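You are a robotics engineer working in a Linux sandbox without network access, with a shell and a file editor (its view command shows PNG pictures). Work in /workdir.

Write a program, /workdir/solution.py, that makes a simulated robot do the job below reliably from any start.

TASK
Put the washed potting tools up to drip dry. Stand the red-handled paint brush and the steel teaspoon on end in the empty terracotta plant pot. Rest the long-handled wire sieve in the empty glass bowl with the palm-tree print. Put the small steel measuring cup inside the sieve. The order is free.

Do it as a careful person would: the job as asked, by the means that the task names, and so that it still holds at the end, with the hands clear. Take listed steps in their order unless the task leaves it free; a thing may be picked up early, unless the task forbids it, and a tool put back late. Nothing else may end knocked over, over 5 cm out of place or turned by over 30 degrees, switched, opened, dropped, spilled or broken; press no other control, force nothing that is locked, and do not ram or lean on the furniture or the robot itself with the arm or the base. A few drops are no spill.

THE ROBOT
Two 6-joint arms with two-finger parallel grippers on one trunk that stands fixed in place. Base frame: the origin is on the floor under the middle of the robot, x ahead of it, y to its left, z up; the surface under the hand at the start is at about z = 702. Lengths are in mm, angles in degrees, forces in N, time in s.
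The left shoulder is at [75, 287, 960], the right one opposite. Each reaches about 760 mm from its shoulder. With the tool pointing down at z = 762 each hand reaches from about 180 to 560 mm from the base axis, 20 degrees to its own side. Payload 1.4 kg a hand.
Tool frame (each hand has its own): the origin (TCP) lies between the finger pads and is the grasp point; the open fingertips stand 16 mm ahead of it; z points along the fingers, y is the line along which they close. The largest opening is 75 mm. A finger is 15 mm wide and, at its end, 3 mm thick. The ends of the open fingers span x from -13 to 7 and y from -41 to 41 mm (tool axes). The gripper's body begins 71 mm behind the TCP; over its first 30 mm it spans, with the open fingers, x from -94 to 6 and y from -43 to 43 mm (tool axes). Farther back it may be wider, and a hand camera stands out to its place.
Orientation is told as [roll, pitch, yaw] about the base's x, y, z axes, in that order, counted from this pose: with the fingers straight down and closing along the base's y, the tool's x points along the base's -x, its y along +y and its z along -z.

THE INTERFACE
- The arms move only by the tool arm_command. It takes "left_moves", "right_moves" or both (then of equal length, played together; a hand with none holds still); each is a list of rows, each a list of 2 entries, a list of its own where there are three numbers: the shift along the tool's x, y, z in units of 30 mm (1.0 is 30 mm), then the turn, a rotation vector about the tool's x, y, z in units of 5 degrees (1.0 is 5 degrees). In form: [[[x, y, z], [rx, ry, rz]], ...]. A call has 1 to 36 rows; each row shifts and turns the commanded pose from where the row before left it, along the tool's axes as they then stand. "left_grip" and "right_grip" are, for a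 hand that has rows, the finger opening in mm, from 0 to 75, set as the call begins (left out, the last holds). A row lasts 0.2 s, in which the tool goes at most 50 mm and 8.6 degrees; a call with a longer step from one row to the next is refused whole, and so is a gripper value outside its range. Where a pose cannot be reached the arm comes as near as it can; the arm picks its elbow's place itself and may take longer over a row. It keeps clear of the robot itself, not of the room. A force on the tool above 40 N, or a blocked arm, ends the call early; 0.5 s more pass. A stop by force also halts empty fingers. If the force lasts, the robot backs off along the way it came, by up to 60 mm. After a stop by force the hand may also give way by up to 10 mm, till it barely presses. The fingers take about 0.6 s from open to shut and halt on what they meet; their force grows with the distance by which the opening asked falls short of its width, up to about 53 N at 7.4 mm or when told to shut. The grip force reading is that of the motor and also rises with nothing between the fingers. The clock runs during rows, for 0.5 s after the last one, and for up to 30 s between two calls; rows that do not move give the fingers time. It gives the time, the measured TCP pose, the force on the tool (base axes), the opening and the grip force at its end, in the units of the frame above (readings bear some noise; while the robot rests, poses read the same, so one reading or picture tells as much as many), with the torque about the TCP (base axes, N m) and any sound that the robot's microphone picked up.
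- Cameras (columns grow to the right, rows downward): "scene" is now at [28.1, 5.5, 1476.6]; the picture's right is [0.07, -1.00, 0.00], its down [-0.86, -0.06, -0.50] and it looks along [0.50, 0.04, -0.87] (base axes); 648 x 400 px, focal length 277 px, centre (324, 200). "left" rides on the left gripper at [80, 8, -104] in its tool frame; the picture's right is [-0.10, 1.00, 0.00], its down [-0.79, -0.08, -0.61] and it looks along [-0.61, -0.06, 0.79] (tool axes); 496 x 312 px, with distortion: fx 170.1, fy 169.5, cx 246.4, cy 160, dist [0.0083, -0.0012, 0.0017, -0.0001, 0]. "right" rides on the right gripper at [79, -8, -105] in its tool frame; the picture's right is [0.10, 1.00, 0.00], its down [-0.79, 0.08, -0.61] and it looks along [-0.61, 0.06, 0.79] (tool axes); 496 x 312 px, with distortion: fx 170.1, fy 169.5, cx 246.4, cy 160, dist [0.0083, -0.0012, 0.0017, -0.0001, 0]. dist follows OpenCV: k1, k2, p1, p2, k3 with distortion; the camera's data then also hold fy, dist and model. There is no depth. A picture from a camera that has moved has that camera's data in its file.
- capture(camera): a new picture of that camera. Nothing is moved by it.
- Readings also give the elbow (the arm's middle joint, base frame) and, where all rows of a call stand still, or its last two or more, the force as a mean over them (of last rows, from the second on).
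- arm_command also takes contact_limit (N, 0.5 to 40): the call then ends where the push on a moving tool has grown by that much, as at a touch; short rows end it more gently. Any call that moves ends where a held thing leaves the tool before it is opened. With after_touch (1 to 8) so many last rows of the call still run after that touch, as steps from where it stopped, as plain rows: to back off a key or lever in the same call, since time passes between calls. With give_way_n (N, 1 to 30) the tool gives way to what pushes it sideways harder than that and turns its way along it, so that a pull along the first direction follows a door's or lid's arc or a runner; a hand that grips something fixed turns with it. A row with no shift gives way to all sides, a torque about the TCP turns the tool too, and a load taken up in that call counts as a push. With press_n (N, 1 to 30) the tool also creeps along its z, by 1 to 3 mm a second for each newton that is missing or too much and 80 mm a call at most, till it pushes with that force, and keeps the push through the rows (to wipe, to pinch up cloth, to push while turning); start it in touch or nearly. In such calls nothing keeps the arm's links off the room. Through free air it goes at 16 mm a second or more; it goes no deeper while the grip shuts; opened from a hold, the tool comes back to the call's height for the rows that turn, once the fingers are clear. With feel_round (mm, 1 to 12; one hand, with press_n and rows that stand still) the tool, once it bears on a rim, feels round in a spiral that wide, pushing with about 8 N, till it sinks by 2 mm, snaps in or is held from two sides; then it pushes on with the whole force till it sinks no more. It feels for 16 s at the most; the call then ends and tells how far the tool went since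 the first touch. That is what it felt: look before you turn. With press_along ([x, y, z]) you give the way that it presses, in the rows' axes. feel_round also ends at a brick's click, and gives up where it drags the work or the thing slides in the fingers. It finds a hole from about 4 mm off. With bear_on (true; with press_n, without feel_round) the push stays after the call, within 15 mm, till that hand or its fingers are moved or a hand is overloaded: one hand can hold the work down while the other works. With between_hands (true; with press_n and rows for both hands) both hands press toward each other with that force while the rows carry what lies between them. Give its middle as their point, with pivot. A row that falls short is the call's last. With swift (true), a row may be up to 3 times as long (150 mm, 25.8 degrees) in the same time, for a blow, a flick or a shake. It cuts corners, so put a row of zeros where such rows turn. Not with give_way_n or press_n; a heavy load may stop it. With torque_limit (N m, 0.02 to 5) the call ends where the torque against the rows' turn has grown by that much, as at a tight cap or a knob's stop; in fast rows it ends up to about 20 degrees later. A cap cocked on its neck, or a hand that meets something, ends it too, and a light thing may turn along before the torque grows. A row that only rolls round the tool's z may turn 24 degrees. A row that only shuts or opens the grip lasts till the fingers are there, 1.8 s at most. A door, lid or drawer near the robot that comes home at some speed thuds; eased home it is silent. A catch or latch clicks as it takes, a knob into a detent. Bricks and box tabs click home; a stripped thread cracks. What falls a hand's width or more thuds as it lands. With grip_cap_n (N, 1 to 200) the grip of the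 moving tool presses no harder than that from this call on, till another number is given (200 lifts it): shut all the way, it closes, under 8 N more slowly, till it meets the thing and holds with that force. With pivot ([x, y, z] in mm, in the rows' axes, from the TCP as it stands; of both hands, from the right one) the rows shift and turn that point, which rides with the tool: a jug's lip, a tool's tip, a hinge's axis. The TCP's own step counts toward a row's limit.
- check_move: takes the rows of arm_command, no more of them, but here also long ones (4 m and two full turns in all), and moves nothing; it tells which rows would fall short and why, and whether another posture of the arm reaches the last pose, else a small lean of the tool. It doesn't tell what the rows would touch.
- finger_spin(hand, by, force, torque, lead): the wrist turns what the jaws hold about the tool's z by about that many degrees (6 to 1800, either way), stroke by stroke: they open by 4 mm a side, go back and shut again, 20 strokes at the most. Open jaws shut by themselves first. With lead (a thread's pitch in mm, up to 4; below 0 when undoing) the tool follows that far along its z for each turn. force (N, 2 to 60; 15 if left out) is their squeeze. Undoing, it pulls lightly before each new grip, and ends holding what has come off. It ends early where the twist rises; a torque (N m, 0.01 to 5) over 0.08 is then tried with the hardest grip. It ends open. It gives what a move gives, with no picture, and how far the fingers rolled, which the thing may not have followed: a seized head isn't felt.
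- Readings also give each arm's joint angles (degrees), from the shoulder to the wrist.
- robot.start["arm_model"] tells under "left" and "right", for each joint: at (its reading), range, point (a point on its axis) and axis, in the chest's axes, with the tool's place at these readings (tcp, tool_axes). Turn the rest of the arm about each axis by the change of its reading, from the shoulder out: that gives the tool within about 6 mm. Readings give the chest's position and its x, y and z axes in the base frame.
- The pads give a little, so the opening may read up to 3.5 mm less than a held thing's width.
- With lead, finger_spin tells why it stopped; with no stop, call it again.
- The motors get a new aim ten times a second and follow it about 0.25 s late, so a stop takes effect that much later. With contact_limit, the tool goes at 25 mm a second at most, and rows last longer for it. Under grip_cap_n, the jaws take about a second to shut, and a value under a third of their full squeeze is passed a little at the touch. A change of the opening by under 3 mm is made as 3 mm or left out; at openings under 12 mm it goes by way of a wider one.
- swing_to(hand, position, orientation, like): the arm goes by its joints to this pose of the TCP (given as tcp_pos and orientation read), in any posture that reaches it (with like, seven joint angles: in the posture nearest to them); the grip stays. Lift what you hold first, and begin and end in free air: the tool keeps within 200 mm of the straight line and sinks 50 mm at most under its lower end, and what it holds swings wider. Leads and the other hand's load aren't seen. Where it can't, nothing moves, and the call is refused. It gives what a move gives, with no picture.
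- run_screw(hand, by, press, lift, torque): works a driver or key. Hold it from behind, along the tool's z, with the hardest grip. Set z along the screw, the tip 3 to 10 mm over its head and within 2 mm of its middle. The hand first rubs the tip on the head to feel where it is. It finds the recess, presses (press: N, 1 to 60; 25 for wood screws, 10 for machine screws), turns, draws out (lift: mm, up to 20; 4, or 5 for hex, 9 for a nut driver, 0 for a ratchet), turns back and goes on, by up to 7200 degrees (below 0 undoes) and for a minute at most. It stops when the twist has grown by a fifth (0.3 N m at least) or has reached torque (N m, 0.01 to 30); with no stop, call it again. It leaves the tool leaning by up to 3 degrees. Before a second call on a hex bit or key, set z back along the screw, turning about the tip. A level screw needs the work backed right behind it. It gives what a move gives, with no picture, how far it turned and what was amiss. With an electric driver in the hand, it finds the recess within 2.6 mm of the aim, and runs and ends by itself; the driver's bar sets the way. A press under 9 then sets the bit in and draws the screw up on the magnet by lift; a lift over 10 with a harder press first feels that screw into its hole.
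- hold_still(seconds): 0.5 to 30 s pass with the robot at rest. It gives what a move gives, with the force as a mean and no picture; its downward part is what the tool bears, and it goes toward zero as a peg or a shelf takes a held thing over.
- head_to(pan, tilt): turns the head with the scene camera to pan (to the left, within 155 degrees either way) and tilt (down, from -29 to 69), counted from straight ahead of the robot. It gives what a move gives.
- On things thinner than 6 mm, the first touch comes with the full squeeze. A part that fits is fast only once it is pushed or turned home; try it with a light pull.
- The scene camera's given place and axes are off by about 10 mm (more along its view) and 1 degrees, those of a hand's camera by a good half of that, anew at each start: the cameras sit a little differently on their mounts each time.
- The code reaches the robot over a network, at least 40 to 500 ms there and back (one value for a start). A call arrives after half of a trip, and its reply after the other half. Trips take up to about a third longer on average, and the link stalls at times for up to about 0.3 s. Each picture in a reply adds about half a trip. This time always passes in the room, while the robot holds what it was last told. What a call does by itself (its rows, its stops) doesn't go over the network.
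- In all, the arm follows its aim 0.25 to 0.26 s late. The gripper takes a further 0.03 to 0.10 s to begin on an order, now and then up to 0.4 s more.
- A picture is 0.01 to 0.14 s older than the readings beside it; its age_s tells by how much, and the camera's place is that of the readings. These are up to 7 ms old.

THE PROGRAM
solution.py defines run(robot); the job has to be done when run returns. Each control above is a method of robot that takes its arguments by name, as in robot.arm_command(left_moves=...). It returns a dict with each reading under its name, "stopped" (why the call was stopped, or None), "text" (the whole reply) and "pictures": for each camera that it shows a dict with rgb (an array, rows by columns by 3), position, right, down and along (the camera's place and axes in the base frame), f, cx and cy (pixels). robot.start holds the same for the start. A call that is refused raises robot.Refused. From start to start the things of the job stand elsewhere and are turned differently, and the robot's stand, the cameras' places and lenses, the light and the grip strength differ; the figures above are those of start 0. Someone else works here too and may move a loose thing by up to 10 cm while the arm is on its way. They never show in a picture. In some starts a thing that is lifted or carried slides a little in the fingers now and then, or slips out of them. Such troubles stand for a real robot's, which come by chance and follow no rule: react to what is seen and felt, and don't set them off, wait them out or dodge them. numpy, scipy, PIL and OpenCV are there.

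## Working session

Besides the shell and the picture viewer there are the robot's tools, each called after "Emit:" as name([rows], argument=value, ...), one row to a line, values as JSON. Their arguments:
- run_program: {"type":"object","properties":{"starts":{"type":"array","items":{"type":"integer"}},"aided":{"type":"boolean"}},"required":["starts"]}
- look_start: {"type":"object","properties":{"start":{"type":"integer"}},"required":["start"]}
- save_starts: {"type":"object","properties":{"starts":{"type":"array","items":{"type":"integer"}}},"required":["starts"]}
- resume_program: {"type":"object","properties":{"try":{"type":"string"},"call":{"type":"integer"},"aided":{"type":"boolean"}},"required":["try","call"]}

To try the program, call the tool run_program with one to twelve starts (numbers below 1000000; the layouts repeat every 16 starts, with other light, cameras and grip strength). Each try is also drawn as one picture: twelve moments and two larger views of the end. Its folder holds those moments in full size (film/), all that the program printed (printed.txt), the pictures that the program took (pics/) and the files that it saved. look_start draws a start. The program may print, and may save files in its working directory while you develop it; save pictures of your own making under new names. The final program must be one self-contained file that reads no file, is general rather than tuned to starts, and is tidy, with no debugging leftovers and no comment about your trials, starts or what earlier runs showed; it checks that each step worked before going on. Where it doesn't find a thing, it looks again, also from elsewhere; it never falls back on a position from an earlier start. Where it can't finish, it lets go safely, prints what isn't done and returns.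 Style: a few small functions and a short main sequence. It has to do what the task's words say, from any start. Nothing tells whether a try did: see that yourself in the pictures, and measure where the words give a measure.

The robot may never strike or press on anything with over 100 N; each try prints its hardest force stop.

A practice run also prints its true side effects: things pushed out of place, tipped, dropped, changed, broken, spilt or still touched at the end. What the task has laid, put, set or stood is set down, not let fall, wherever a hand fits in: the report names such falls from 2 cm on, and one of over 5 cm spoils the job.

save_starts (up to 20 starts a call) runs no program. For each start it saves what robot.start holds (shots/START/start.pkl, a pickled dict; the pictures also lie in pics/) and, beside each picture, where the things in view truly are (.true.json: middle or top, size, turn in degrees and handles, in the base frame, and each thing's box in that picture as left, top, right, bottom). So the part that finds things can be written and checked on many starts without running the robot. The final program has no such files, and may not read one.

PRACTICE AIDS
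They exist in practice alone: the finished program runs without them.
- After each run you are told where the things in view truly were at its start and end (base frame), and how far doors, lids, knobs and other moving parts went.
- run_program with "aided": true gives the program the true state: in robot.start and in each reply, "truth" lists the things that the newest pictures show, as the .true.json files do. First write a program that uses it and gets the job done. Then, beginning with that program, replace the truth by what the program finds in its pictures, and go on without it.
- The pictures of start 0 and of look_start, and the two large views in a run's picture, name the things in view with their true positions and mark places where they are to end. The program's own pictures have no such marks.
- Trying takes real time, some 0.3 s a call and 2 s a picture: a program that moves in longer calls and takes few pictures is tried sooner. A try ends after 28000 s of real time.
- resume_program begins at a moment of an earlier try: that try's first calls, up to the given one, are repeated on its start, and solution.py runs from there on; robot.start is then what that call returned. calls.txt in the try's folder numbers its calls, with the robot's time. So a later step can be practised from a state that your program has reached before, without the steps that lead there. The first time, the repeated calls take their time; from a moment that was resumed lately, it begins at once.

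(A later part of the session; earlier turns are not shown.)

View /tmp/m0.png

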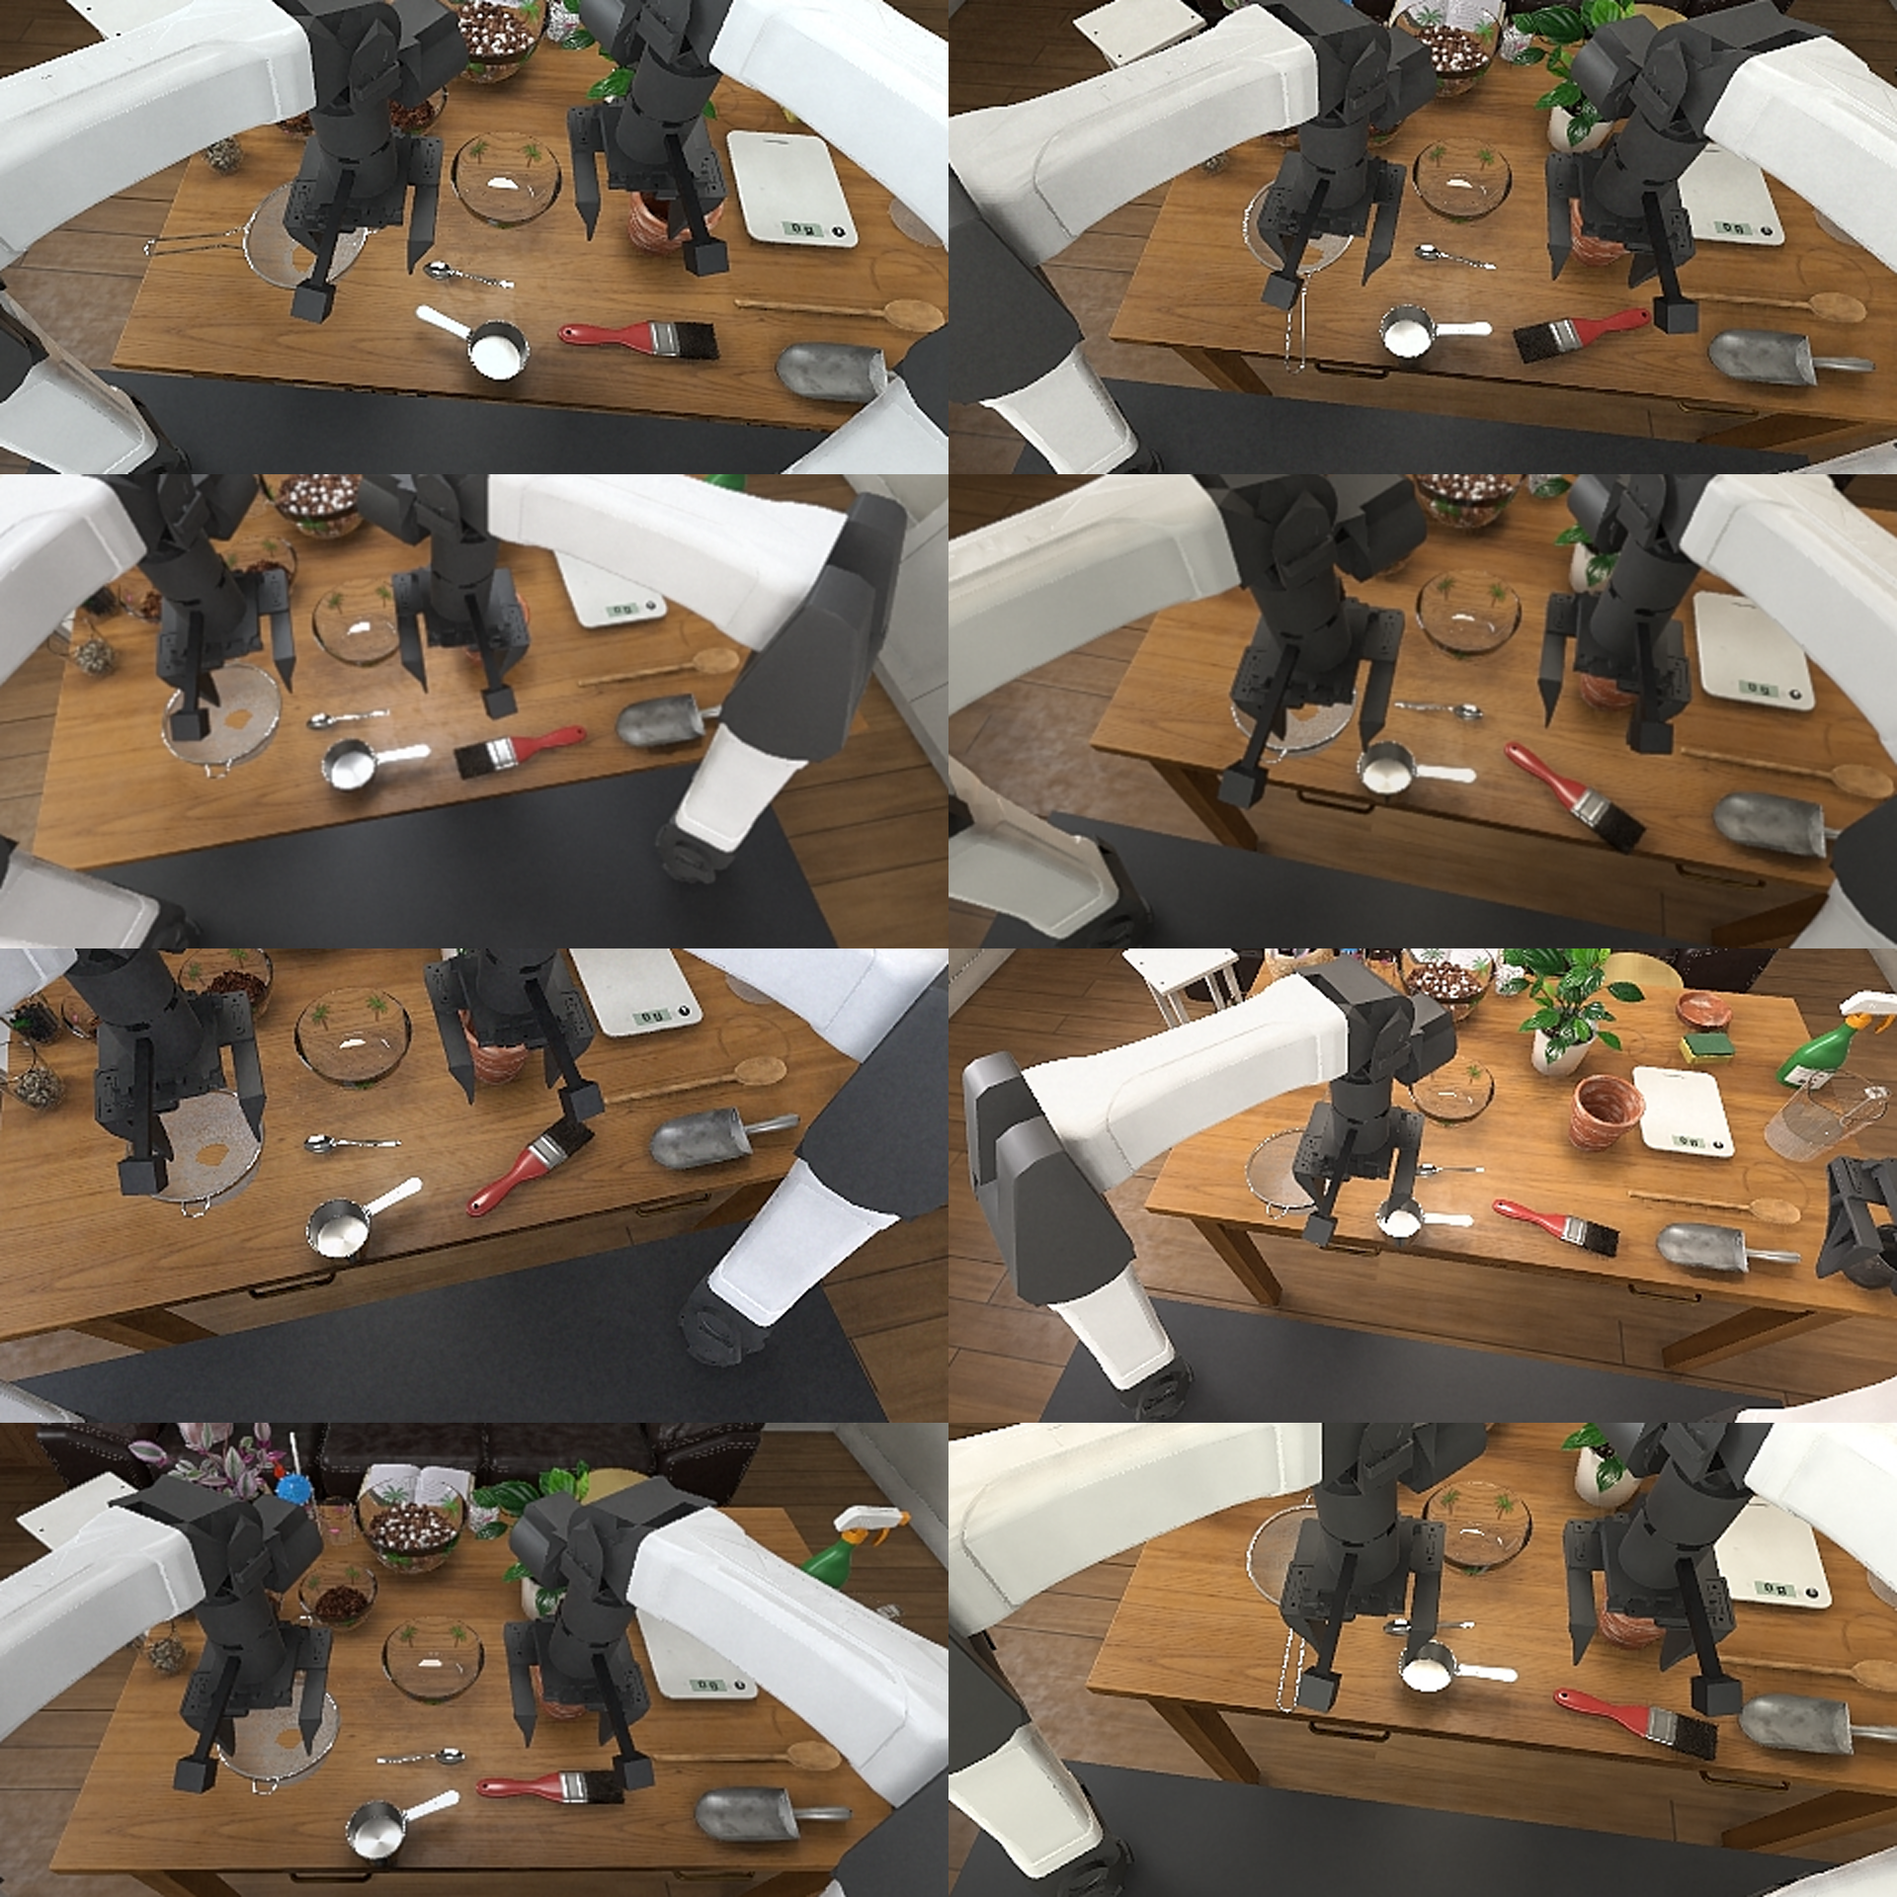

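View /tmp/m1.png

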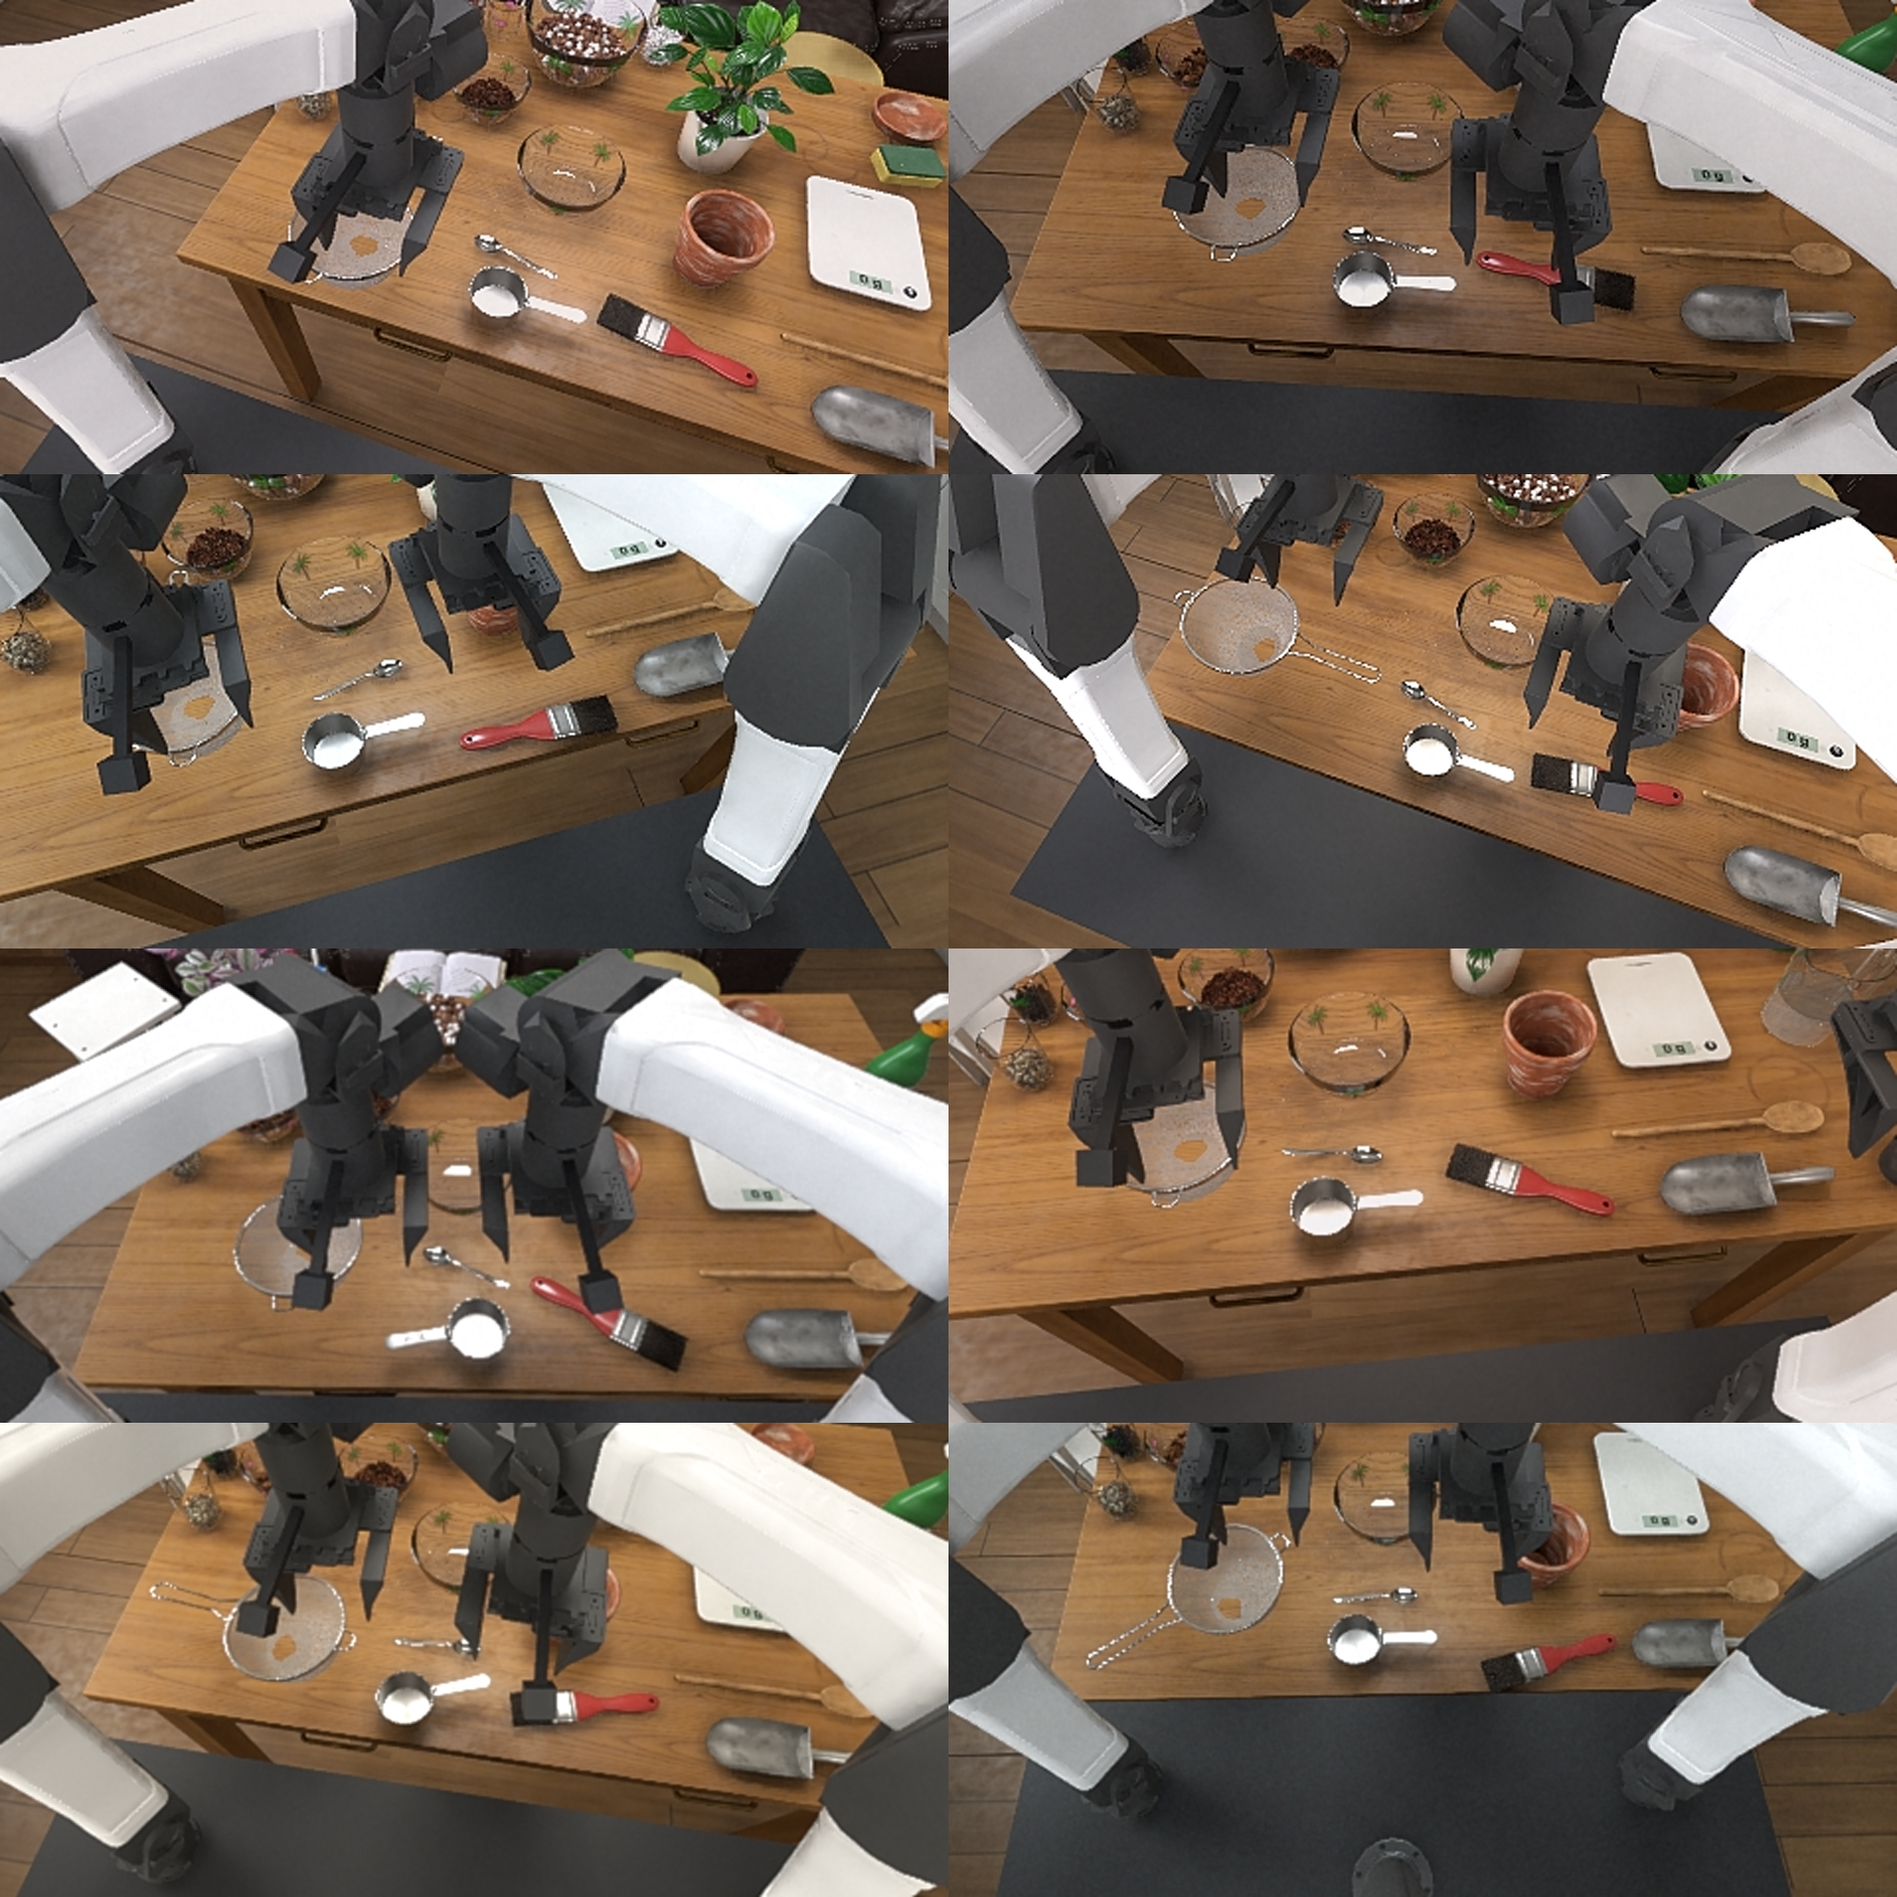

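```bash
cd /workdir; python3 -c "
import pickle
for s in range(16):
    d=pickle.load(open(f'shots/{s}/start.pkl','rb'))
    p=d['pictures']
    print(s,d['left_tcp_pos'],d['left_orientation'],d['right_tcp_pos'],d['right_orientation'],d['right_joint angles'],d['head pan, tilt'],d['chest position'],p['scene']['f'],p['scene']['position'],p['left']['f'],p['right']['f'])
"
mkdir -p dev; cat > dev/kin.py <<'EOF'
import numpy as np
from scipy.spatial.transform import Rotation as Rot
R0=np.diag([-1.,1,-1])
def rpy(o): return Rot.from_euler('xyz',o,degrees=True).as_matrix()@R0
def to_rpy(R): return Rot.from_matrix(R@R0).as_euler('xyz',degrees=True)
def rotv(v):
    return Rot.from_rotvec(v).as_matrix()
class Kin:
    def __init__(s,start,hand):
        m=start['arm_model'][hand]; C=np.array(start['chest axes']).T; c=np.array(start['chest position'])
        s.idx=[0,1,3,4,5,6]
        s.at=np.array(m['at'])[s.idx]; s.rng=np.array(m['range'])[s.idx]
        s.pt=np.array(m['point'])[s.idx]@C.T+c; ax=np.array(m['axis'])[s.idx]@C.T; s.ax=ax/np.linalg.norm(ax,axis=1)[:,None]
        s.tcp=C@np.array(m['tcp'])+c; s.R=Rot.from_matrix(C@np.array(m['tool_axes']).T).as_matrix()
    def fk(s,q):
        R=np.eye(3); t=np.zeros(3); P=[];A=[]
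        for i in range(6):
            P.append(R@s.pt[i]+t); A.append(R@s.ax[i])
            Ri=rotv(s.ax[i]*np.radians(q[i]-s.at[i]))
            t=t+R@(s.pt[i]-Ri@s.pt[i]); R=R@Ri
        return R@s.tcp+t,R@s.R,np.array(P),np.array(A)
    def ik(s,p,R,q,n=40):
        q=np.array(q,float)
        for _ in range(n):
            pp,RR,P,A=s.fk(q)
            e=np.r_[p-pp,200*Rot.from_matrix(R@RR.T).as_rotvec()]
            if np.linalg.norm(e)<0.2: break
            J=np.vstack([np.cross(A,pp-P).T,200*A.T])
            d=np.degrees(np.linalg.solve(J.T@J+100*np.eye(6),J.T@e))
            d*=min(1,25/np.abs(d).max())
            q=np.clip(q+d,s.rng[:,0],s.rng[:,1])
        return q,np.linalg.norm(e)
EOF
python3 -c "
import sys; sys.path.insert(0,'dev')
from kin import *
import pickle
np.set_printoptions(precision=1,suppress=True)
d=pickle.load(open('shots/0/start.pkl','rb'))
for h in ('left','right'):
  k=Kin(d,h)
  for q in ([0,0,90,90,90,0],[0,0,90,0,90,0],[0,45,90,45,90,0],[0,0,90,0,60,0],[0,0,10,0,90,0],[30,0,90,90,90,0],[0,0,90,90,90,30]):
    p,R,P,A=k.fk(q); print(h,q,p,to_rpy(R)); 
  print(k.fk([0,0,90,0,90,0])[2:])
"

```

```text
0 [252.8, 100.9, 1008.1] [-0.4, 0.2, -0.2] [303.5, -146.7, 1012.0] [0.4, -1.1, 0.0] [28.2, 11.1, 0.0, 84.9, 82.7, 90.2, 28.2] [4.2, 59.9] [0.0, 0.0, 960.2] 276.6 [  28.1    5.5 1476.6] 170.1 170.1
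1 [259.2, 87.0, 1009.8] [-0.8, -0.6, -0.2] [285.2, -171.8, 1007.7] [0.3, 0.3, 0.1] [25.3, 6.1, 0.0, 92.0, 82.1, 89.7, 25.2] [5.4, 57.9] [-0.2, -0.0, 959.9] 254.3 [  30.7    7.3 1479.3] 170.1 170.1
2 [289.6, 166.3, 1008.4] [0.2, 0.0, -0.2] [263.6, -64.8, 1008.6] [0.3, 0.2, 0.2] [43.3, 15.7, 0.0, 80.2, 84.1, 89.6, 43.2] [-10.5, 63.5] [-0.0, -0.0, 960.0] 253.5 [  22.1  -12.6 1472. ] 170.1 170.1
3 [240.3, 131.4, 1034.5] [0.6, -0.1, -0.2] [309.0, -124.3, 1008.7] [0.7, -0.2, 0.2] [30.8, 15.4, 0.0, 80.5, 83.6, 89.5, 30.5] [11.9, 58.8] [-0.1, 0.0, 960.0] 284.1 [  28.2   15.6 1478.1] 170.1 170.1
4 [301.5, 142.9, 1008.9] [-0.4, 0.1, 0.0] [302.2, -141.1, 1008.2] [-0.2, 0.0, 0.3] [29.2, 12.6, 0.0, 84.1, 83.4, 90.2, 29.0] [-13.0, 63.9] [0.1, -0.1, 960.1] 294.3 [  20.9  -15.5 1471.7] 170.1 170.1
5 [258.5, 85.5, 1009.0] [-0.7, 0.0, -0.2] [262.6, -459.5, 1006.6] [-0.8, 0.2, -0.1] [-32.5, 4.7, 0.0, 93.7, 81.3, 90.7, -32.4] [9.2, 57.7] [-0.1, 0.2, 959.9] 241.4 [  30.3   12.3 1479.5] 170.1 170.1
6 [291.5, 162.4, 1008.2] [0.1, -0.2, -0.3] [302.2, -141.0, 1008.1] [-0.3, -0.1, 0.3] [29.2, 12.6, 0.0, 84.1, 83.3, 90.3, 28.9] [-1.4, 52.8] [0.0, -0.1, 960.0] 273.8 [  37.5   -2.  1486.4] 170.1 170.1
7 [263.2, 68.0, 1008.7] [-0.3, 0.3, -0.3] [284.7, -171.6, 1007.7] [0.3, 0.2, 0.1] [25.4, 5.9, 0.0, 92.1, 82.0, 89.6, 25.2] [7.2, 61.8] [0.0, 0.0, 959.9] 288.9 [  25.1    9.  1474.1] 170.1 170.1
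8 [286.5, 169.3, 1008.5] [-0.3, 0.0, -0.2] [270.8, -450.3, 1007.4] [-0.8, 0.0, -0.2] [-30.2, 5.1, 0.0, 93.1, 81.5, 90.7, -30.0] [17.3, 54.9] [-0.1, -0.0, 959.8] 296.7 [  31.3   24.1 1483.5] 170.1 170.1
9 [306.7, 132.0, 1008.9] [-0.5, -0.1, 0.0] [253.6, -103.6, 1008.1] [-0.2, -0.3, 0.1] [39.8, 8.1, 0.0, 89.5, 82.3, 90.3, 39.6] [2.2, 60.2] [0.1, 0.0, 960.1] 297.5 [  27.9    2.8 1476.3] 170.1 170.1
10 [300.8, 141.1, 1008.4] [-0.4, 0.1, -0.3] [309.9, -126.6, 1008.5] [-0.2, -0.4, 0.2] [30.8, 15.4, 0.0, 80.5, 83.8, 90.4, 30.6] [-14.6, 61.5] [0.1, -0.0, 960.0] 307.6 [  23.9  -18.2 1474.7] 170.1 170.1
11 [321.9, 228.1, 1008.3] [-0.6, -0.3, 0.1] [255.4, -94.4, 1008.3] [-0.5, 0.3, 0.1] [40.8, 10.3, 0.0, 87.0, 83.3, 90.2, 40.6] [19.3, 64.4] [0.0, -0.2, 959.8] 266.3 [  18.1   22.4 1470.9] 170.1 170.1
12 [256.9, 89.1, 1008.5] [-0.5, 0.1, -0.2] [262.4, -79.0, 1008.3] [-0.2, -0.4, 0.0] [42.1, 13.1, 0.0, 83.4, 83.3, 90.4, 42.0] [0.7, 56.0] [-0.1, -0.1, 959.9] 277.5 [3.3600e+01 9.0000e-01 1.4819e+03] 170.1 170.1
13 [305.4, 134.5, 1009.5] [-0.9, -0.4, -0.2] [265.2, -462.7, 1006.9] [-0.6, -0.2, -0.1] [-32.9, 5.4, 0.0, 92.8, 81.3, 90.4, -32.8] [-5.4, 60.0] [-0.1, -0.2, 960.2] 324.8 [  27.9   -7.  1476.5] 170.1 170.1
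14 [292.0, 160.8, 1008.4] [-0.2, 0.2, 0.0] [267.2, -41.1, 1008.4] [-0.4, 0.7, 0.2] [45.8, 21.2, 0.0, 73.0, 86.6, 89.8, 45.5] [8.9, 62.1] [0.1, -0.1, 959.9] 273.8 [  24.4   11.1 1473.8] 170.1 170.1
15 [304.9, 137.7, 1008.2] [0.3, -0.3, -0.2] [259.7, -84.3, 1028.0] [0.0, -0.3, 0.2] [41.7, 12.7, 0.0, 79.4, 87.7, 90.2, 41.5] [-1.1, 68.8] [0.1, -0.1, 960.1] 255.8 [ 1.5400e+01 -1.3000e+00  1.4662e+03] 170.1 170.1
left [0, 0, 90, 90, 90, 0] [ 281.   300.  1043.9] [ 0.  0. -0.]
left [0, 0, 90, 0, 90, 0] [ 565.4  299.9 1240.2] [ 49.8 -90.  -49.8]
left [0, 45, 90, 45, 90, 0] [438.4 299.9 775.7] [ 0.  0. -0.]
left [0, 0, 90, 0, 60, 0] [ 543.1  216.8 1240.2] [ 19.5 -90.  -49.5]
left [0, 0, 10, 0, 90, 0] [ 148.6  300.  1704.9] [-180.  -10.  180.]
left [30, 0, 90, 90, 90, 0] [ 251.4  189.5 1043.9] [  0.   0. -30.]
left [0, 0, 90, 90, 90, 30] [ 286.9  277.9 1043.9] [ 0.  0. 30.]
(array([[  60.1,  300. ,  919.3],
       [  80. ,  300. ,  960.2],
       [  80.1,  300. , 1224.2],
       [ 325.1,  299.9, 1284.2],
       [ 399.1,  299.9, 1323.8],
       [ 434.4,  299.9, 1284.2]]), array([[ 0.,  0., -1.],
       [ 0.,  1.,  0.],
       [ 0.,  1., -0.],
       [ 0.,  1., -0.],
       [ 0., -0.,  1.],
       [-1.,  0.,  0.]]))
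right [0, 0, 90, 90, 90, 0] [ 280.9 -300.1 1044. ] [ 0. -0. -0.]
right [0, 0, 90, 0, 90, 0] [ 565.2 -300.1 1240.3] [-171.8  -90.   171.8]
right [0, 45, 90, 45, 90, 0] [ 438.3 -300.1  775.9] [ 0. -0. -0.]
right [0, 0, 90, 0, 60, 0] [ 542.9 -217.  1240.3] [-148.7  -90.   178.7]
right [0, 0, 10, 0, 90, 0] [ 148.4 -300.  1704.8] [-180.  -10.  180.]
right [30, 0, 90, 90, 90, 0] [ 251.3 -189.6 1044. ] [ 0. -0. 30.]
right [0, 0, 90, 90, 90, 30] [ 286.8 -278.  1044. ] [  0.  -0. -30.]
(array([[  59.9, -300. ,  919.3],
       [  79.9, -299.9,  960.2],
       [  80. , -300. , 1224.3],
       [ 324.9, -300. , 1284.2],
       [ 398.9, -300. , 1323.8],
       [ 434.2, -300.1, 1284.3]]), array([[ 0.,  0.,  1.],
       [ 0.,  1.,  0.],
       [ 0.,  1., -0.],
       [ 0.,  1., -0.],
       [ 0., -0., -1.],
       [ 1., -0.,  0.]]))
```

```bash
cd /workdir; cat > dev/explore1.py <<'EOF'
import pickle,time
np.set_printoptions(precision=1,suppress=True,linewidth=150)
def run(robot):
    st=robot.start; log=[]
    T={t['name']:t for t in st['truth']} if isinstance(st['truth'],list) else st['truth']
    print(type(st['truth']),list(T))
    def rep(tag,r,h,p=None):
        print(tag,'t',r['time_s'],r[h+'_tcp_pos'],r[h+'_orientation'],'F',r[h+'_wrist_force'],r[h+'_joint angles'],r['stopped'],'' if p is None else np.array(r[h+'_tcp_pos'])-p, list(r.get('pictures',{})))
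        log.append((tag,r))
    for h,s in (('left',1),('right',-1)):
        p=np.array([200,s*470,1010.])
        r=robot.swing_to(hand=h,position=list(p),orientation=[0,0,s*50]); rep('park',r,h,p)
    print(r['text'])
    r=robot.head_to(pan=0,tilt=55); rep('head',r,'left'); print(r['text'])
    r=robot.capture(camera='scene'); print(r['text']); log.append(('scene',r))
    T={t['name']:t for t in r['truth']}
    print(r['truth'])
    for i in range(3):
        r=robot.arm_command(right_moves=[[[0,0,0],[0,0,0]]]); rep('zero',r,'right')
    print(r['text'])
    r=robot.arm_command(right_moves=[[[0,0,1],[0,0,0]]]); rep('down30',r,'right')
    r=robot.arm_command(right_moves=[[[0,0,-1],[0,0,0]]]); rep('up30',r,'right')
    print(robot.check_move(right_moves=[[[-20,0,-1],[0,0,0]]]))
    for name,h in (('paint brush','right'),('teaspoon','right'),('measuring cup','right'),('clay plant pot','right'),('sieve','left'),('medium palm-print bowl','left'),('measuring cup','left')):
        c=np.array(T[name]['centre'])
        if name=='sieve':
            robot.swing_to(hand='right',position=[200,-470,1010],orientation=[0,0,-50])
        for z in (930,860):
            s=1 if h=='left' else -1
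            a=np.arctan2(c[1]-300*s,c[0]-60)
            p=np.array([c[0]-30*np.cos(a),c[1]-30*np.sin(a),z])
            try:
                r=robot.swing_to(hand=h,position=list(p),orientation=[0,0,np.degrees(a)]); rep(name,r,h,p)
                r=robot.capture(camera=h); log.append((name+' pic',r))
                r=robot.capture(camera='scene'); log.append((name+' scene',r))
            except robot.Refused as e: print('refused',e)
        robot.swing_to(hand=h,position=[p[0]-50,p[1],950],orientation=[0,0,np.degrees(a)])
    pickle.dump(log,open('log.pkl','wb'))
EOF
cat dev/kin.py dev/explore1.py > solution.py
```

```text
(no output)
```

Emit:
run_program(starts=[0], aided=true)

```text
start 0: the program crashed; ended at 30 s after 49 calls; force stops 0; side effects: none; picture: runs/002_start0/film.png
truly, at the start (base frame, mm): paint brush middle [303.0, -252.0, 710.0], turned -88.0 degrees; clay plant pot middle [480.0, -293.0, 759.0], turned -70.0 degrees; teaspoon middle [378.0, -4.0, 709.0], turned 84.0 degrees; sieve middle [388.0, 296.0, 748.0], turned 99.0 degrees; medium palm-print bowl middle [520.0, -50.0, 742.0], turned -90.0 degrees; measuring cup middle [272.0, -10.0, 728.0], turned 68.0 degrees; left table drawer middle [405.0, 107.0, 597.0], slid to 0.0 (shut 0.0, open 300.0)
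truly, at the end (base frame, mm): paint brush middle [303.0, -252.0, 710.0], turned -88.0 degrees; clay plant pot middle [516.0, -223.0, 759.0], turned -69.0 degrees; teaspoon middle [378.0, -4.0, 709.0], turned 84.0 degrees; sieve middle [388.0, 296.0, 748.0], turned 99.0 degrees; medium palm-print bowl middle [520.0, -50.0, 742.0], turned -90.0 degrees; measuring cup middle [272.0, -10.0, 728.0], turned 68.0 degrees; flour scoop middle [270.0, -550.0, 723.0], turned -90.0 degrees; plain glass tumbler middle [565.0, 425.0, 745.0], turned -20.0 degrees; wooden spoon middle [370.0, -550.0, 710.0], turned -90.0 degrees; left table drawer middle [405.0, 107.0, 597.0], slid to 0.0 (shut 0.0, open 300.0); small flamingo bowl middle [660.0, 295.0, 738.0], turned -35.0 degrees; small nursery pot middle [280.0, -780.0, 744.0], turned -90.0 degrees
truly, parts that move: left table drawer slides from 0 (shut) to 300 (open) mm: 0 at the start, 0 to 0 on the way, 0 at the end; kitchen scale tare button slides from 0 (shut) to 2 (open) mm: -0 at the start, -0 to -0 on the way, -0 at the end; right table drawer slides from 0 (shut) to 300 (open) mm: 0 at the start, 0 to 0 on the way, 0 at the end
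, 95.0, 85.0], 'yaw': -90.0, 'tilt': 0, 'foot_top_z': [702.0, 787.0]}, {'name': 'kitchen scale tare button', 'centre': [499.0, -580.0, 721.0], 'handles': [[499.0, -580.0, 723.0]], 'moves': 'slides', 'axis': [0.0, 0.0, -1.0], 'now': -0.0, 'shut_open': [0.0, 2.0]}], 'pictures': {}}
paint brush t 10.4 [276.5, -256.7, 933.3] [0.4, -0.8, 10.8] F [-0.2, -0.3, 0.4] [11.0, -1.3, 0.0, 116.4, 64.1, 89.6, 0.1] None [2.9 1.1 3.3] []
paint brush t 11.6 [277.6, -256.6, 863.2] [0.4, -0.8, 10.9] F [1.9, 0.5, 1.3] [11.0, 4.4, 0.0, 127.5, 47.3, 89.6, 0.1] None [4.  1.2 3.2] []
teaspoon t 14.5 [356.0, -24.1, 932.9] [0.0, -1.0, 42.7] F [-8.2, -8.2, -2.3] [43.0, 40.8, 0.0, 59.7, 78.5, 90.0, 0.3] None [-0.   0.3  2.9] []
teaspoon t 15.7 [357.2, -22.4, 864.8] [0.0, -1.0, 42.7] F [0.4, 1.7, 0.8] [43.0, 42.7, 0.0, 72.0, 64.3, 90.0, 0.3] None [1.2 2.  4.8] []
measuring cup t 17.9 [255.2, -32.8, 928.3] [0.0, 0.4, 53.4] F [3.0, 3.0, 0.9] [53.8, 23.8, 0.0, 87.5, 69.1, 90.0, 0.3] None [ 0.9  1.4 -1.7] []
measuring cup t 19.1 [256.4, -32.1, 864.3] [0.1, -0.8, 53.4] F [0.9, 1.2, 2.9] [53.7, 26.5, 0.0, 98.5, 54.2, 89.9, 0.3] None [2.1 2.1 4.3] []
clay plant pot t 21.8 [450.5, -295.6, 931.9] [-0.3, -1.0, 0.6] F [-8.5, -0.9, -2.3] [0.7, 36.9, 0.0, 66.5, 75.7, 90.3, 0.2] None [ 0.5 -2.1  1.9] []
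clay plant pot t 23.1 [452.8, -295.6, 864.7] [-0.3, -0.9, 0.6] F [5.6, 0.4, 2.4] [0.7, 39.4, 0.0, 77.7, 62.0, 90.3, 0.2] None [ 2.8 -2.1  4.7] []
sieve t 27.1 [356.1, 296.9, 931.5] [-0.1, -0.1, -1.0] F [-4.7, 0.1, -1.2] [0.6, 15.6, 0.0, 97.8, 66.4, 89.9, -0.4] None [-1.9  0.5  1.5] []
sieve t 28.3 [360.7, 295.9, 864.0] [-0.1, -0.7, -0.8] F [-0.8, 0.2, 1.9] [0.7, 20.3, 0.0, 107.5, 51.5, 89.9, -0.1] None [ 2.7 -0.5  4. ] []
refused it found no way there; nothing moved
refused it found no way there; nothing moved
Traceback (most recent call last):
  File "solution.py", line 69, in run
    robot.swing_to(hand=h,position=[p[0]-50,p[1],950],orientation=[0,0,np.degrees(a)])
    ~~~~~~~~~~~~~~^^^^^^^^^^^^^^^^^^^^^^^^^^^^^^^^^^^^^^^^^^^^^^^^^^^^^^^^^^^^^^^^^^^^
Refused: it found no way there; nothing moved
```

```bash
cd /workdir; ls -R runs/002_start0 | head -80; head -c 7000 runs/002_start0/printed.txt; cat runs/002_start0/calls.txt | head -30
```

```text
runs/002_start0:
calls.txt
film
film.png
pics
printed.txt
solution.py

runs/002_start0/film:
00_0s.png
01_5s.png
02_10s.png
03_12s.png
04_15s.png
05_16s.png
06_18s.png
07_19s.png
08_22s.png
09_27s.png
10_29s.png
11_30s.png

runs/002_start0/pics:
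000_left.json
000_left.png
000_right.json
000_right.png
000_scene.json
000_scene.png
004_scene.json
004_scene.png
013_right.json
013_right.png
014_scene.json
014_scene.png
016_right.json
016_right.png
017_scene.json
017_scene.png
020_right.json
020_right.png
021_scene.json
021_scene.png
023_right.json
023_right.png
024_scene.json
024_scene.png
027_right.json
027_right.png
028_scene.json
028_scene.png
030_right.json
030_right.png
031_scene.json
031_scene.png
034_right.json
034_right.png
035_scene.json
035_scene.png
037_right.json
037_right.png
038_scene.json
038_scene.png
042_left.json
042_left.png
043_scene.json
043_scene.png
045_left.json
045_left.png
046_scene.json
046_scene.png
<class 'list'> ['paint brush', 'clay plant pot', 'teaspoon', 'sieve', 'medium palm-print bowl', 'measuring cup', 'left table drawer']
park t 1.8 [201.8, 472.5, 1009.3] [0.3, -0.2, 50.3] F [0.9, 1.2, 0.5] [-50.4, -0.9, 0.0, 98.8, 82.0, 90.3, -0.1] None [ 1.8  2.5 -0.7] []
park t 3.5 [201.6, -473.2, 1009.1] [-0.5, -0.5, -50.0] F [3.8, -2.3, 3.4] [-50.3, -1.1, 0.0, 99.0, 81.7, 90.5, -0.3] None [ 1.6 -3.2 -0.9] []
time_s: 3.5
left_tcp_pos: [201.7, 472.3, 1009.3]
left_orientation: [0.3, -0.1, 50.3]
left_wrist_force: [0.9, 0.7, 0.8]
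left_ft_torque: [0.07, 0.01, 0.01]
left_gripper_width: 75.1
left_grasp_force: 0.2
left_joint angles: [-50.3, -0.9, 0.0, 98.8, 82.0, 90.3, -0.1]
left_elbow: [70.1, 312.0, 1224.0]
right_tcp_pos: [201.6, -473.2, 1009.1]
right_orientation: [-0.5, -0.5, -50.0]
right_wrist_force: [3.8, -2.3, 3.4]
right_ft_torque: [-0.02, -0.01, 0.02]
right_gripper_width: 75.1
right_grasp_force: 0.1
right_joint angles: [-50.3, -1.1, 0.0, 99.0, 81.7, 90.5, -0.3]
right_elbow: [69.1, -311.0, 1223.9]
chest position: [0.0, 0.0, 960.2]
chest axes: [[1.0, -0.0001, 0.0], [0.0001, 1.0, 0.0], [0.0, 0.0, 1.0]]
head pan, tilt: [4.2, 59.9]
head t 4.7 [201.7, 472.3, 1009.3] [0.3, -0.1, 50.3] F [0.7, 1.6, 0.7] [-50.3, -0.9, 0.0, 98.8, 82.0, 90.3, -0.1] None  []
time_s: 4.7
left_tcp_pos: [201.7, 472.3, 1009.3]
left_orientation: [0.3, -0.1, 50.3]
left_wrist_force: [0.7, 1.6, 0.7]
left_ft_torque: [0.08, -0.06, 0.01]
left_gripper_width: 75.1
left_grasp_force: 0.1
left_joint angles: [-50.3, -0.9, 0.0, 98.8, 82.0, 90.3, -0.1]
left_elbow: [70.1, 312.0, 1224.0]
right_tcp_pos: [201.6, -472.9, 1009.1]
right_orientation: [-0.5, -0.4, -50.0]
right_wrist_force: [2.5, -2.0, 1.4]
right_ft_torque: [-0.06, 0.01, 0.03]
right_gripper_width: 75.1
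right_grasp_force: 0.1
right_joint angles: [-50.3, -1.1, 0.0, 99.0, 81.7, 90.5, -0.3]
right_elbow: [69.1, -311.0, 1223.9]
chest position: [0.0, 0.0, 960.2]
chest axes: [[1.0, 0.0, 0.0], [0.0, 1.0, 0.0], [0.0, 0.0, 1.0]]
head pan, tilt: [0.0, 54.9]
taken
[{'name': 'paint brush', 'centre': [303.0, -252.0, 710.0], 'size': [220.0, 51.0, 17.0], 'yaw': -88.0, 'tilt': 0, 'foot_top_z': [702.0, 719.0], 'handles': [[301.0, -188.0, 710.0]]}, {'name': 'clay plant pot', 'centre': [480.0, -293.0, 759.0], 'size': [125.0, 125.0, 115.0], 'yaw': -70.0, 'tilt': 0, 'foot_top_z': [702.0, 817.0]}, {'name': 'teaspoon', 'centre': [378.0, -4.0, 709.0], 'size': [140.0, 29.0, 14.0], 'yaw': 84.0, 'tilt': 0, 'foot_top_z': [702.0, 716.0], 'handles': [[376.0, -23.0, 709.0]]}, {'name': 'sieve', 'centre': [388.0, 296.0, 748.0], 'size': [347.0, 170.0, 93.0], 'yaw': 99.0, 'tilt': 0, 'foot_top_z': [702.0, 795.0], 'handles': [[372.0, 403.0, 763.0]]}, {'name': 'medium palm-print bowl', 'centre': [520.0, -50.0, 742.0], 'size': [170.0, 170.0, 81.0], 'yaw': -90.0, 'tilt': 0, 'foot_top_z': [702.0, 783.0]}, {'name': 'measuring cup', 'centre': [272.0, -10.0, 728.0], 'size': [165.0, 78.0, 52.0], 'yaw': 68.0, 'tilt': 0, 'foot_top_z': [702.0, 754.0], 'handles': [[291.0, 35.0, 752.0]]}, {'name': 'flour scoop', 'centre': [270.0, -550.0, 723.0], 'size': [219.0, 75.0, 41.0], 'yaw': -90.0, 'tilt': 0, 'foot_top_z': [702.0, 743.0], 'handles': [[271.0, -616.0, 727.0]]}, {'name': 'wooden spoon', 'centre': [370.0, -550.0, 710.0], 'size': [299.0, 48.0, 16.0], 'yaw': -90.0, 'tilt': 0, 'foot_top_z': [702.0, 718.0], 'handles': [[370.0, -491.0, 708.0]]}, {'name': 'small nursery pot', 'centre': [280.0, -780.0, 744.0], 'size': [95.0, 95.0, 85.0], 'yaw': -90.0, 'tilt': 0, 'foot_top_z': [702.0, 787.0]}, {'name': 'kitchen scale tare button',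 'centre': [499.0, -580.0, 721.0], 'handles': [[499.0, -580.0, 723.0]], 'moves': 'slides', 'axis': [0.0, 0.0, -1.0], 'now': -0.0, 'shut_open': [0.0, 2.0]}]
zero t 5.6 [201.6, -472.9, 1009.1] [-0.5, -0.4, -50.0] F [2.2, -2.1, 1.5] [-50.3, -1.1, 0.0, 99.0, 81.7, 90.5, -0.3] None  []
zero t 6.4 [201.6, -472.9, 1009.1] [-0.5, -0.4, -50.0] F [2.4, -1.6, 1.6] [-50.3, -1.1, 0.0, 99.0, 81.7, 90.5, -0.3] None  []
zero t 7.2 [201.5, -472.9, 1009.1] [-0.5, -0.4, -50.0] F [2.7, -2.3, 0.9] [-50.3, -1.1, 0.0, 99.0, 81.7, 90.5, -0.3] None  []
time_s: 7.2
left_tcp_pos: [201.7, 472.3, 1009.3]
left_orientation: [0.3, -0.1, 50.3]
left_wrist_force: [2.2, 0.3, 0.0]
left_mean force: [1.43, 0.97, 0.35]
left_ft_torque: [0.12, 0.0, 0.0]
left_gripper_width: 75.1
left_grasp_force: 0.1
left_joint angles: [-50.3, -0.9, 0.0, 98.8, 82.0, 90.3, -0.1]
left_elbow: [70.1, 312.0, 1224.0]
right_tcp_pos: [201.5, -472.9, 1009.1]
right_orientation: [-0.5, -0.4, -50.0]
right_wrist_force: [2.7, -2.3, 0.9]
right_mean force: [2.13, -1.89, 1.21]
right_ft_torque: [-0.05, 0.04, 0.03]
right_gripper_width: 75.1
right_grasp_force: 0.1
right_joint angles: [-50.3, -1.1, 0.0, 99.0, 81.7, 90.5, -0.3]
right_elbow: [69.1, -311.0, 1223.9]
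right joints allow a turn about the tool's z of: [120.0, -120.0]
chest position: [0.0, 0.0, 960.2]
chest axes: [[1.0, 0.0, 0.0], [0.0, 1.0, 0.0], [0.0, 0.0, 1.0]]
head pan, tilt: [0.0, 54.9]
down30 t 8.0 [199.1, -471.0, 979.2] [-0.5, 0.0, -50.0] F [3.0, -3.5, 2.7] [-50.4, -1.6, 0.0, 106.4, 75.3, 90.5, -0.4] None  []
up30 t 8.8 [196.0, -469.1, 1006.7] [-0.5, 0.6, -50.1] F [0.5, 1.0, -2.1] [-50.7, -1.7, 0.0, 100.4, 81.9, 90.5, -0.5] None  []
{'stopped': None, 'text': 'right hand would fall short: row 1 (row 1: joint 4 at its end (1 is at the shoulder); short by 498.0 mm and 0.0 degrees; no clear posture reaches the last pose from here)', 'right hand would fall short': 'row 1 (row 1: joint 4 at its end (1 is at the shoulder); short by 498.0 mm and 0.0 degrees; no clear posture reaches the last pose from here)', 'truth': [{'name': 'paint brush', 'centre': [303.0, -252.0, 710.0], 'size': [220.0, 51.0, 17.0], 'yaw': -88.0, 'tilt': 0, 'foot_top_z': [702.0, 719.0], 'handles': [[301.0, -188.0, 710.0]]}, {'name': 'clay plant pot', 'centre': [480.0, -293.0, 759.0], 'size': [125.0, 125.0, 115.0], 'yaw': -70.0, 'tilt': 0, 'foot_top_z': [702.0, 817.0]}, {'name': 'teaspoon', 'centre': [378.0, -4.0, 709.0], 'size': [140.0, 29.0, 14.0], 'yaw': 84.0, 'tilt': 0, 'foot_top_z': [702.0, 716.0], 'handles': [[376.0, -23.0, 709.0]]}, {'name': 'sieve', 'centre': [388.0, 296.0, 748.0], 'size': [347.0, 170.0, 93.0], 'yaw': 99.0, 'tilt': 0, 'foot_top_z': [702.0, 795.0], 'handles': [[372.0, 403.0, 763.0]]}, {'name': 'medium palm-print bowl', 'centre': [520.0, -50.0, 742.0], 'size': [170.0, 170.0, 81.0], 'yaw': -90.0, 'tilt': 0, 'foot_top_z': [702.0, 783.0]}, {'name': 'measuring cup', 'centre': [272.0, -10.0, 728.0], 'size': [165.0, 78.0, 52.0], 'yaw': 68.0, 'tilt': 0, 'foot_top_z': [702.0, 754.0], 'handles':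 [[291.0, 35.0, 752.0]]}, {'name': 'flour scoop', 'centre': [270.0, -550.0, 723.0], 'size': [219.0, 75.0, 41.0], 'yaw': -90.0, 'tilt': 0, 'foot_top_z': [702.0, 743.0], 'handles': [[271.0, -616.0, 727.0]]}, {'name': 'wooden spoon', 'centre': [370.0, -550.0, 710.0], 'size': [299.0, 48.0, 16.0], 'yaw': -90.0, 'tilt': 0, 'foot_top_z': [702.0, 718.0], 'handles': [[370.0, -491.0, 708.0]]}, {'name': 'small nursery pot', 'centre': [280.0, -780.0,1 1.8 s swing_to
2 3.5 s swing_to
3 4.7 s head_to
4 4.7 s capture
5 5.6 s arm_command
6 6.4 s arm_command
7 7.2 s arm_command
8 8.0 s arm_command
9 8.8 s arm_command
10 8.9 s check_move
11 10.4 s swing_to
12 10.5 s capture
13 10.7 s capture
14 11.6 s swing_to
15 11.7 s capture
16 11.9 s capture
17 12.9 s swing_to
18 14.5 s swing_to
19 14.6 s capture
20 14.7 s capture
21 15.7 s swing_to
22 15.8 s capture
23 15.9 s capture
24 16.9 s swing_to
25 17.9 s swing_to
26 18.0 s capture
27 18.2 s capture
28 19.1 s swing_to
29 19.2 s capture
30 19.4 s capture
```

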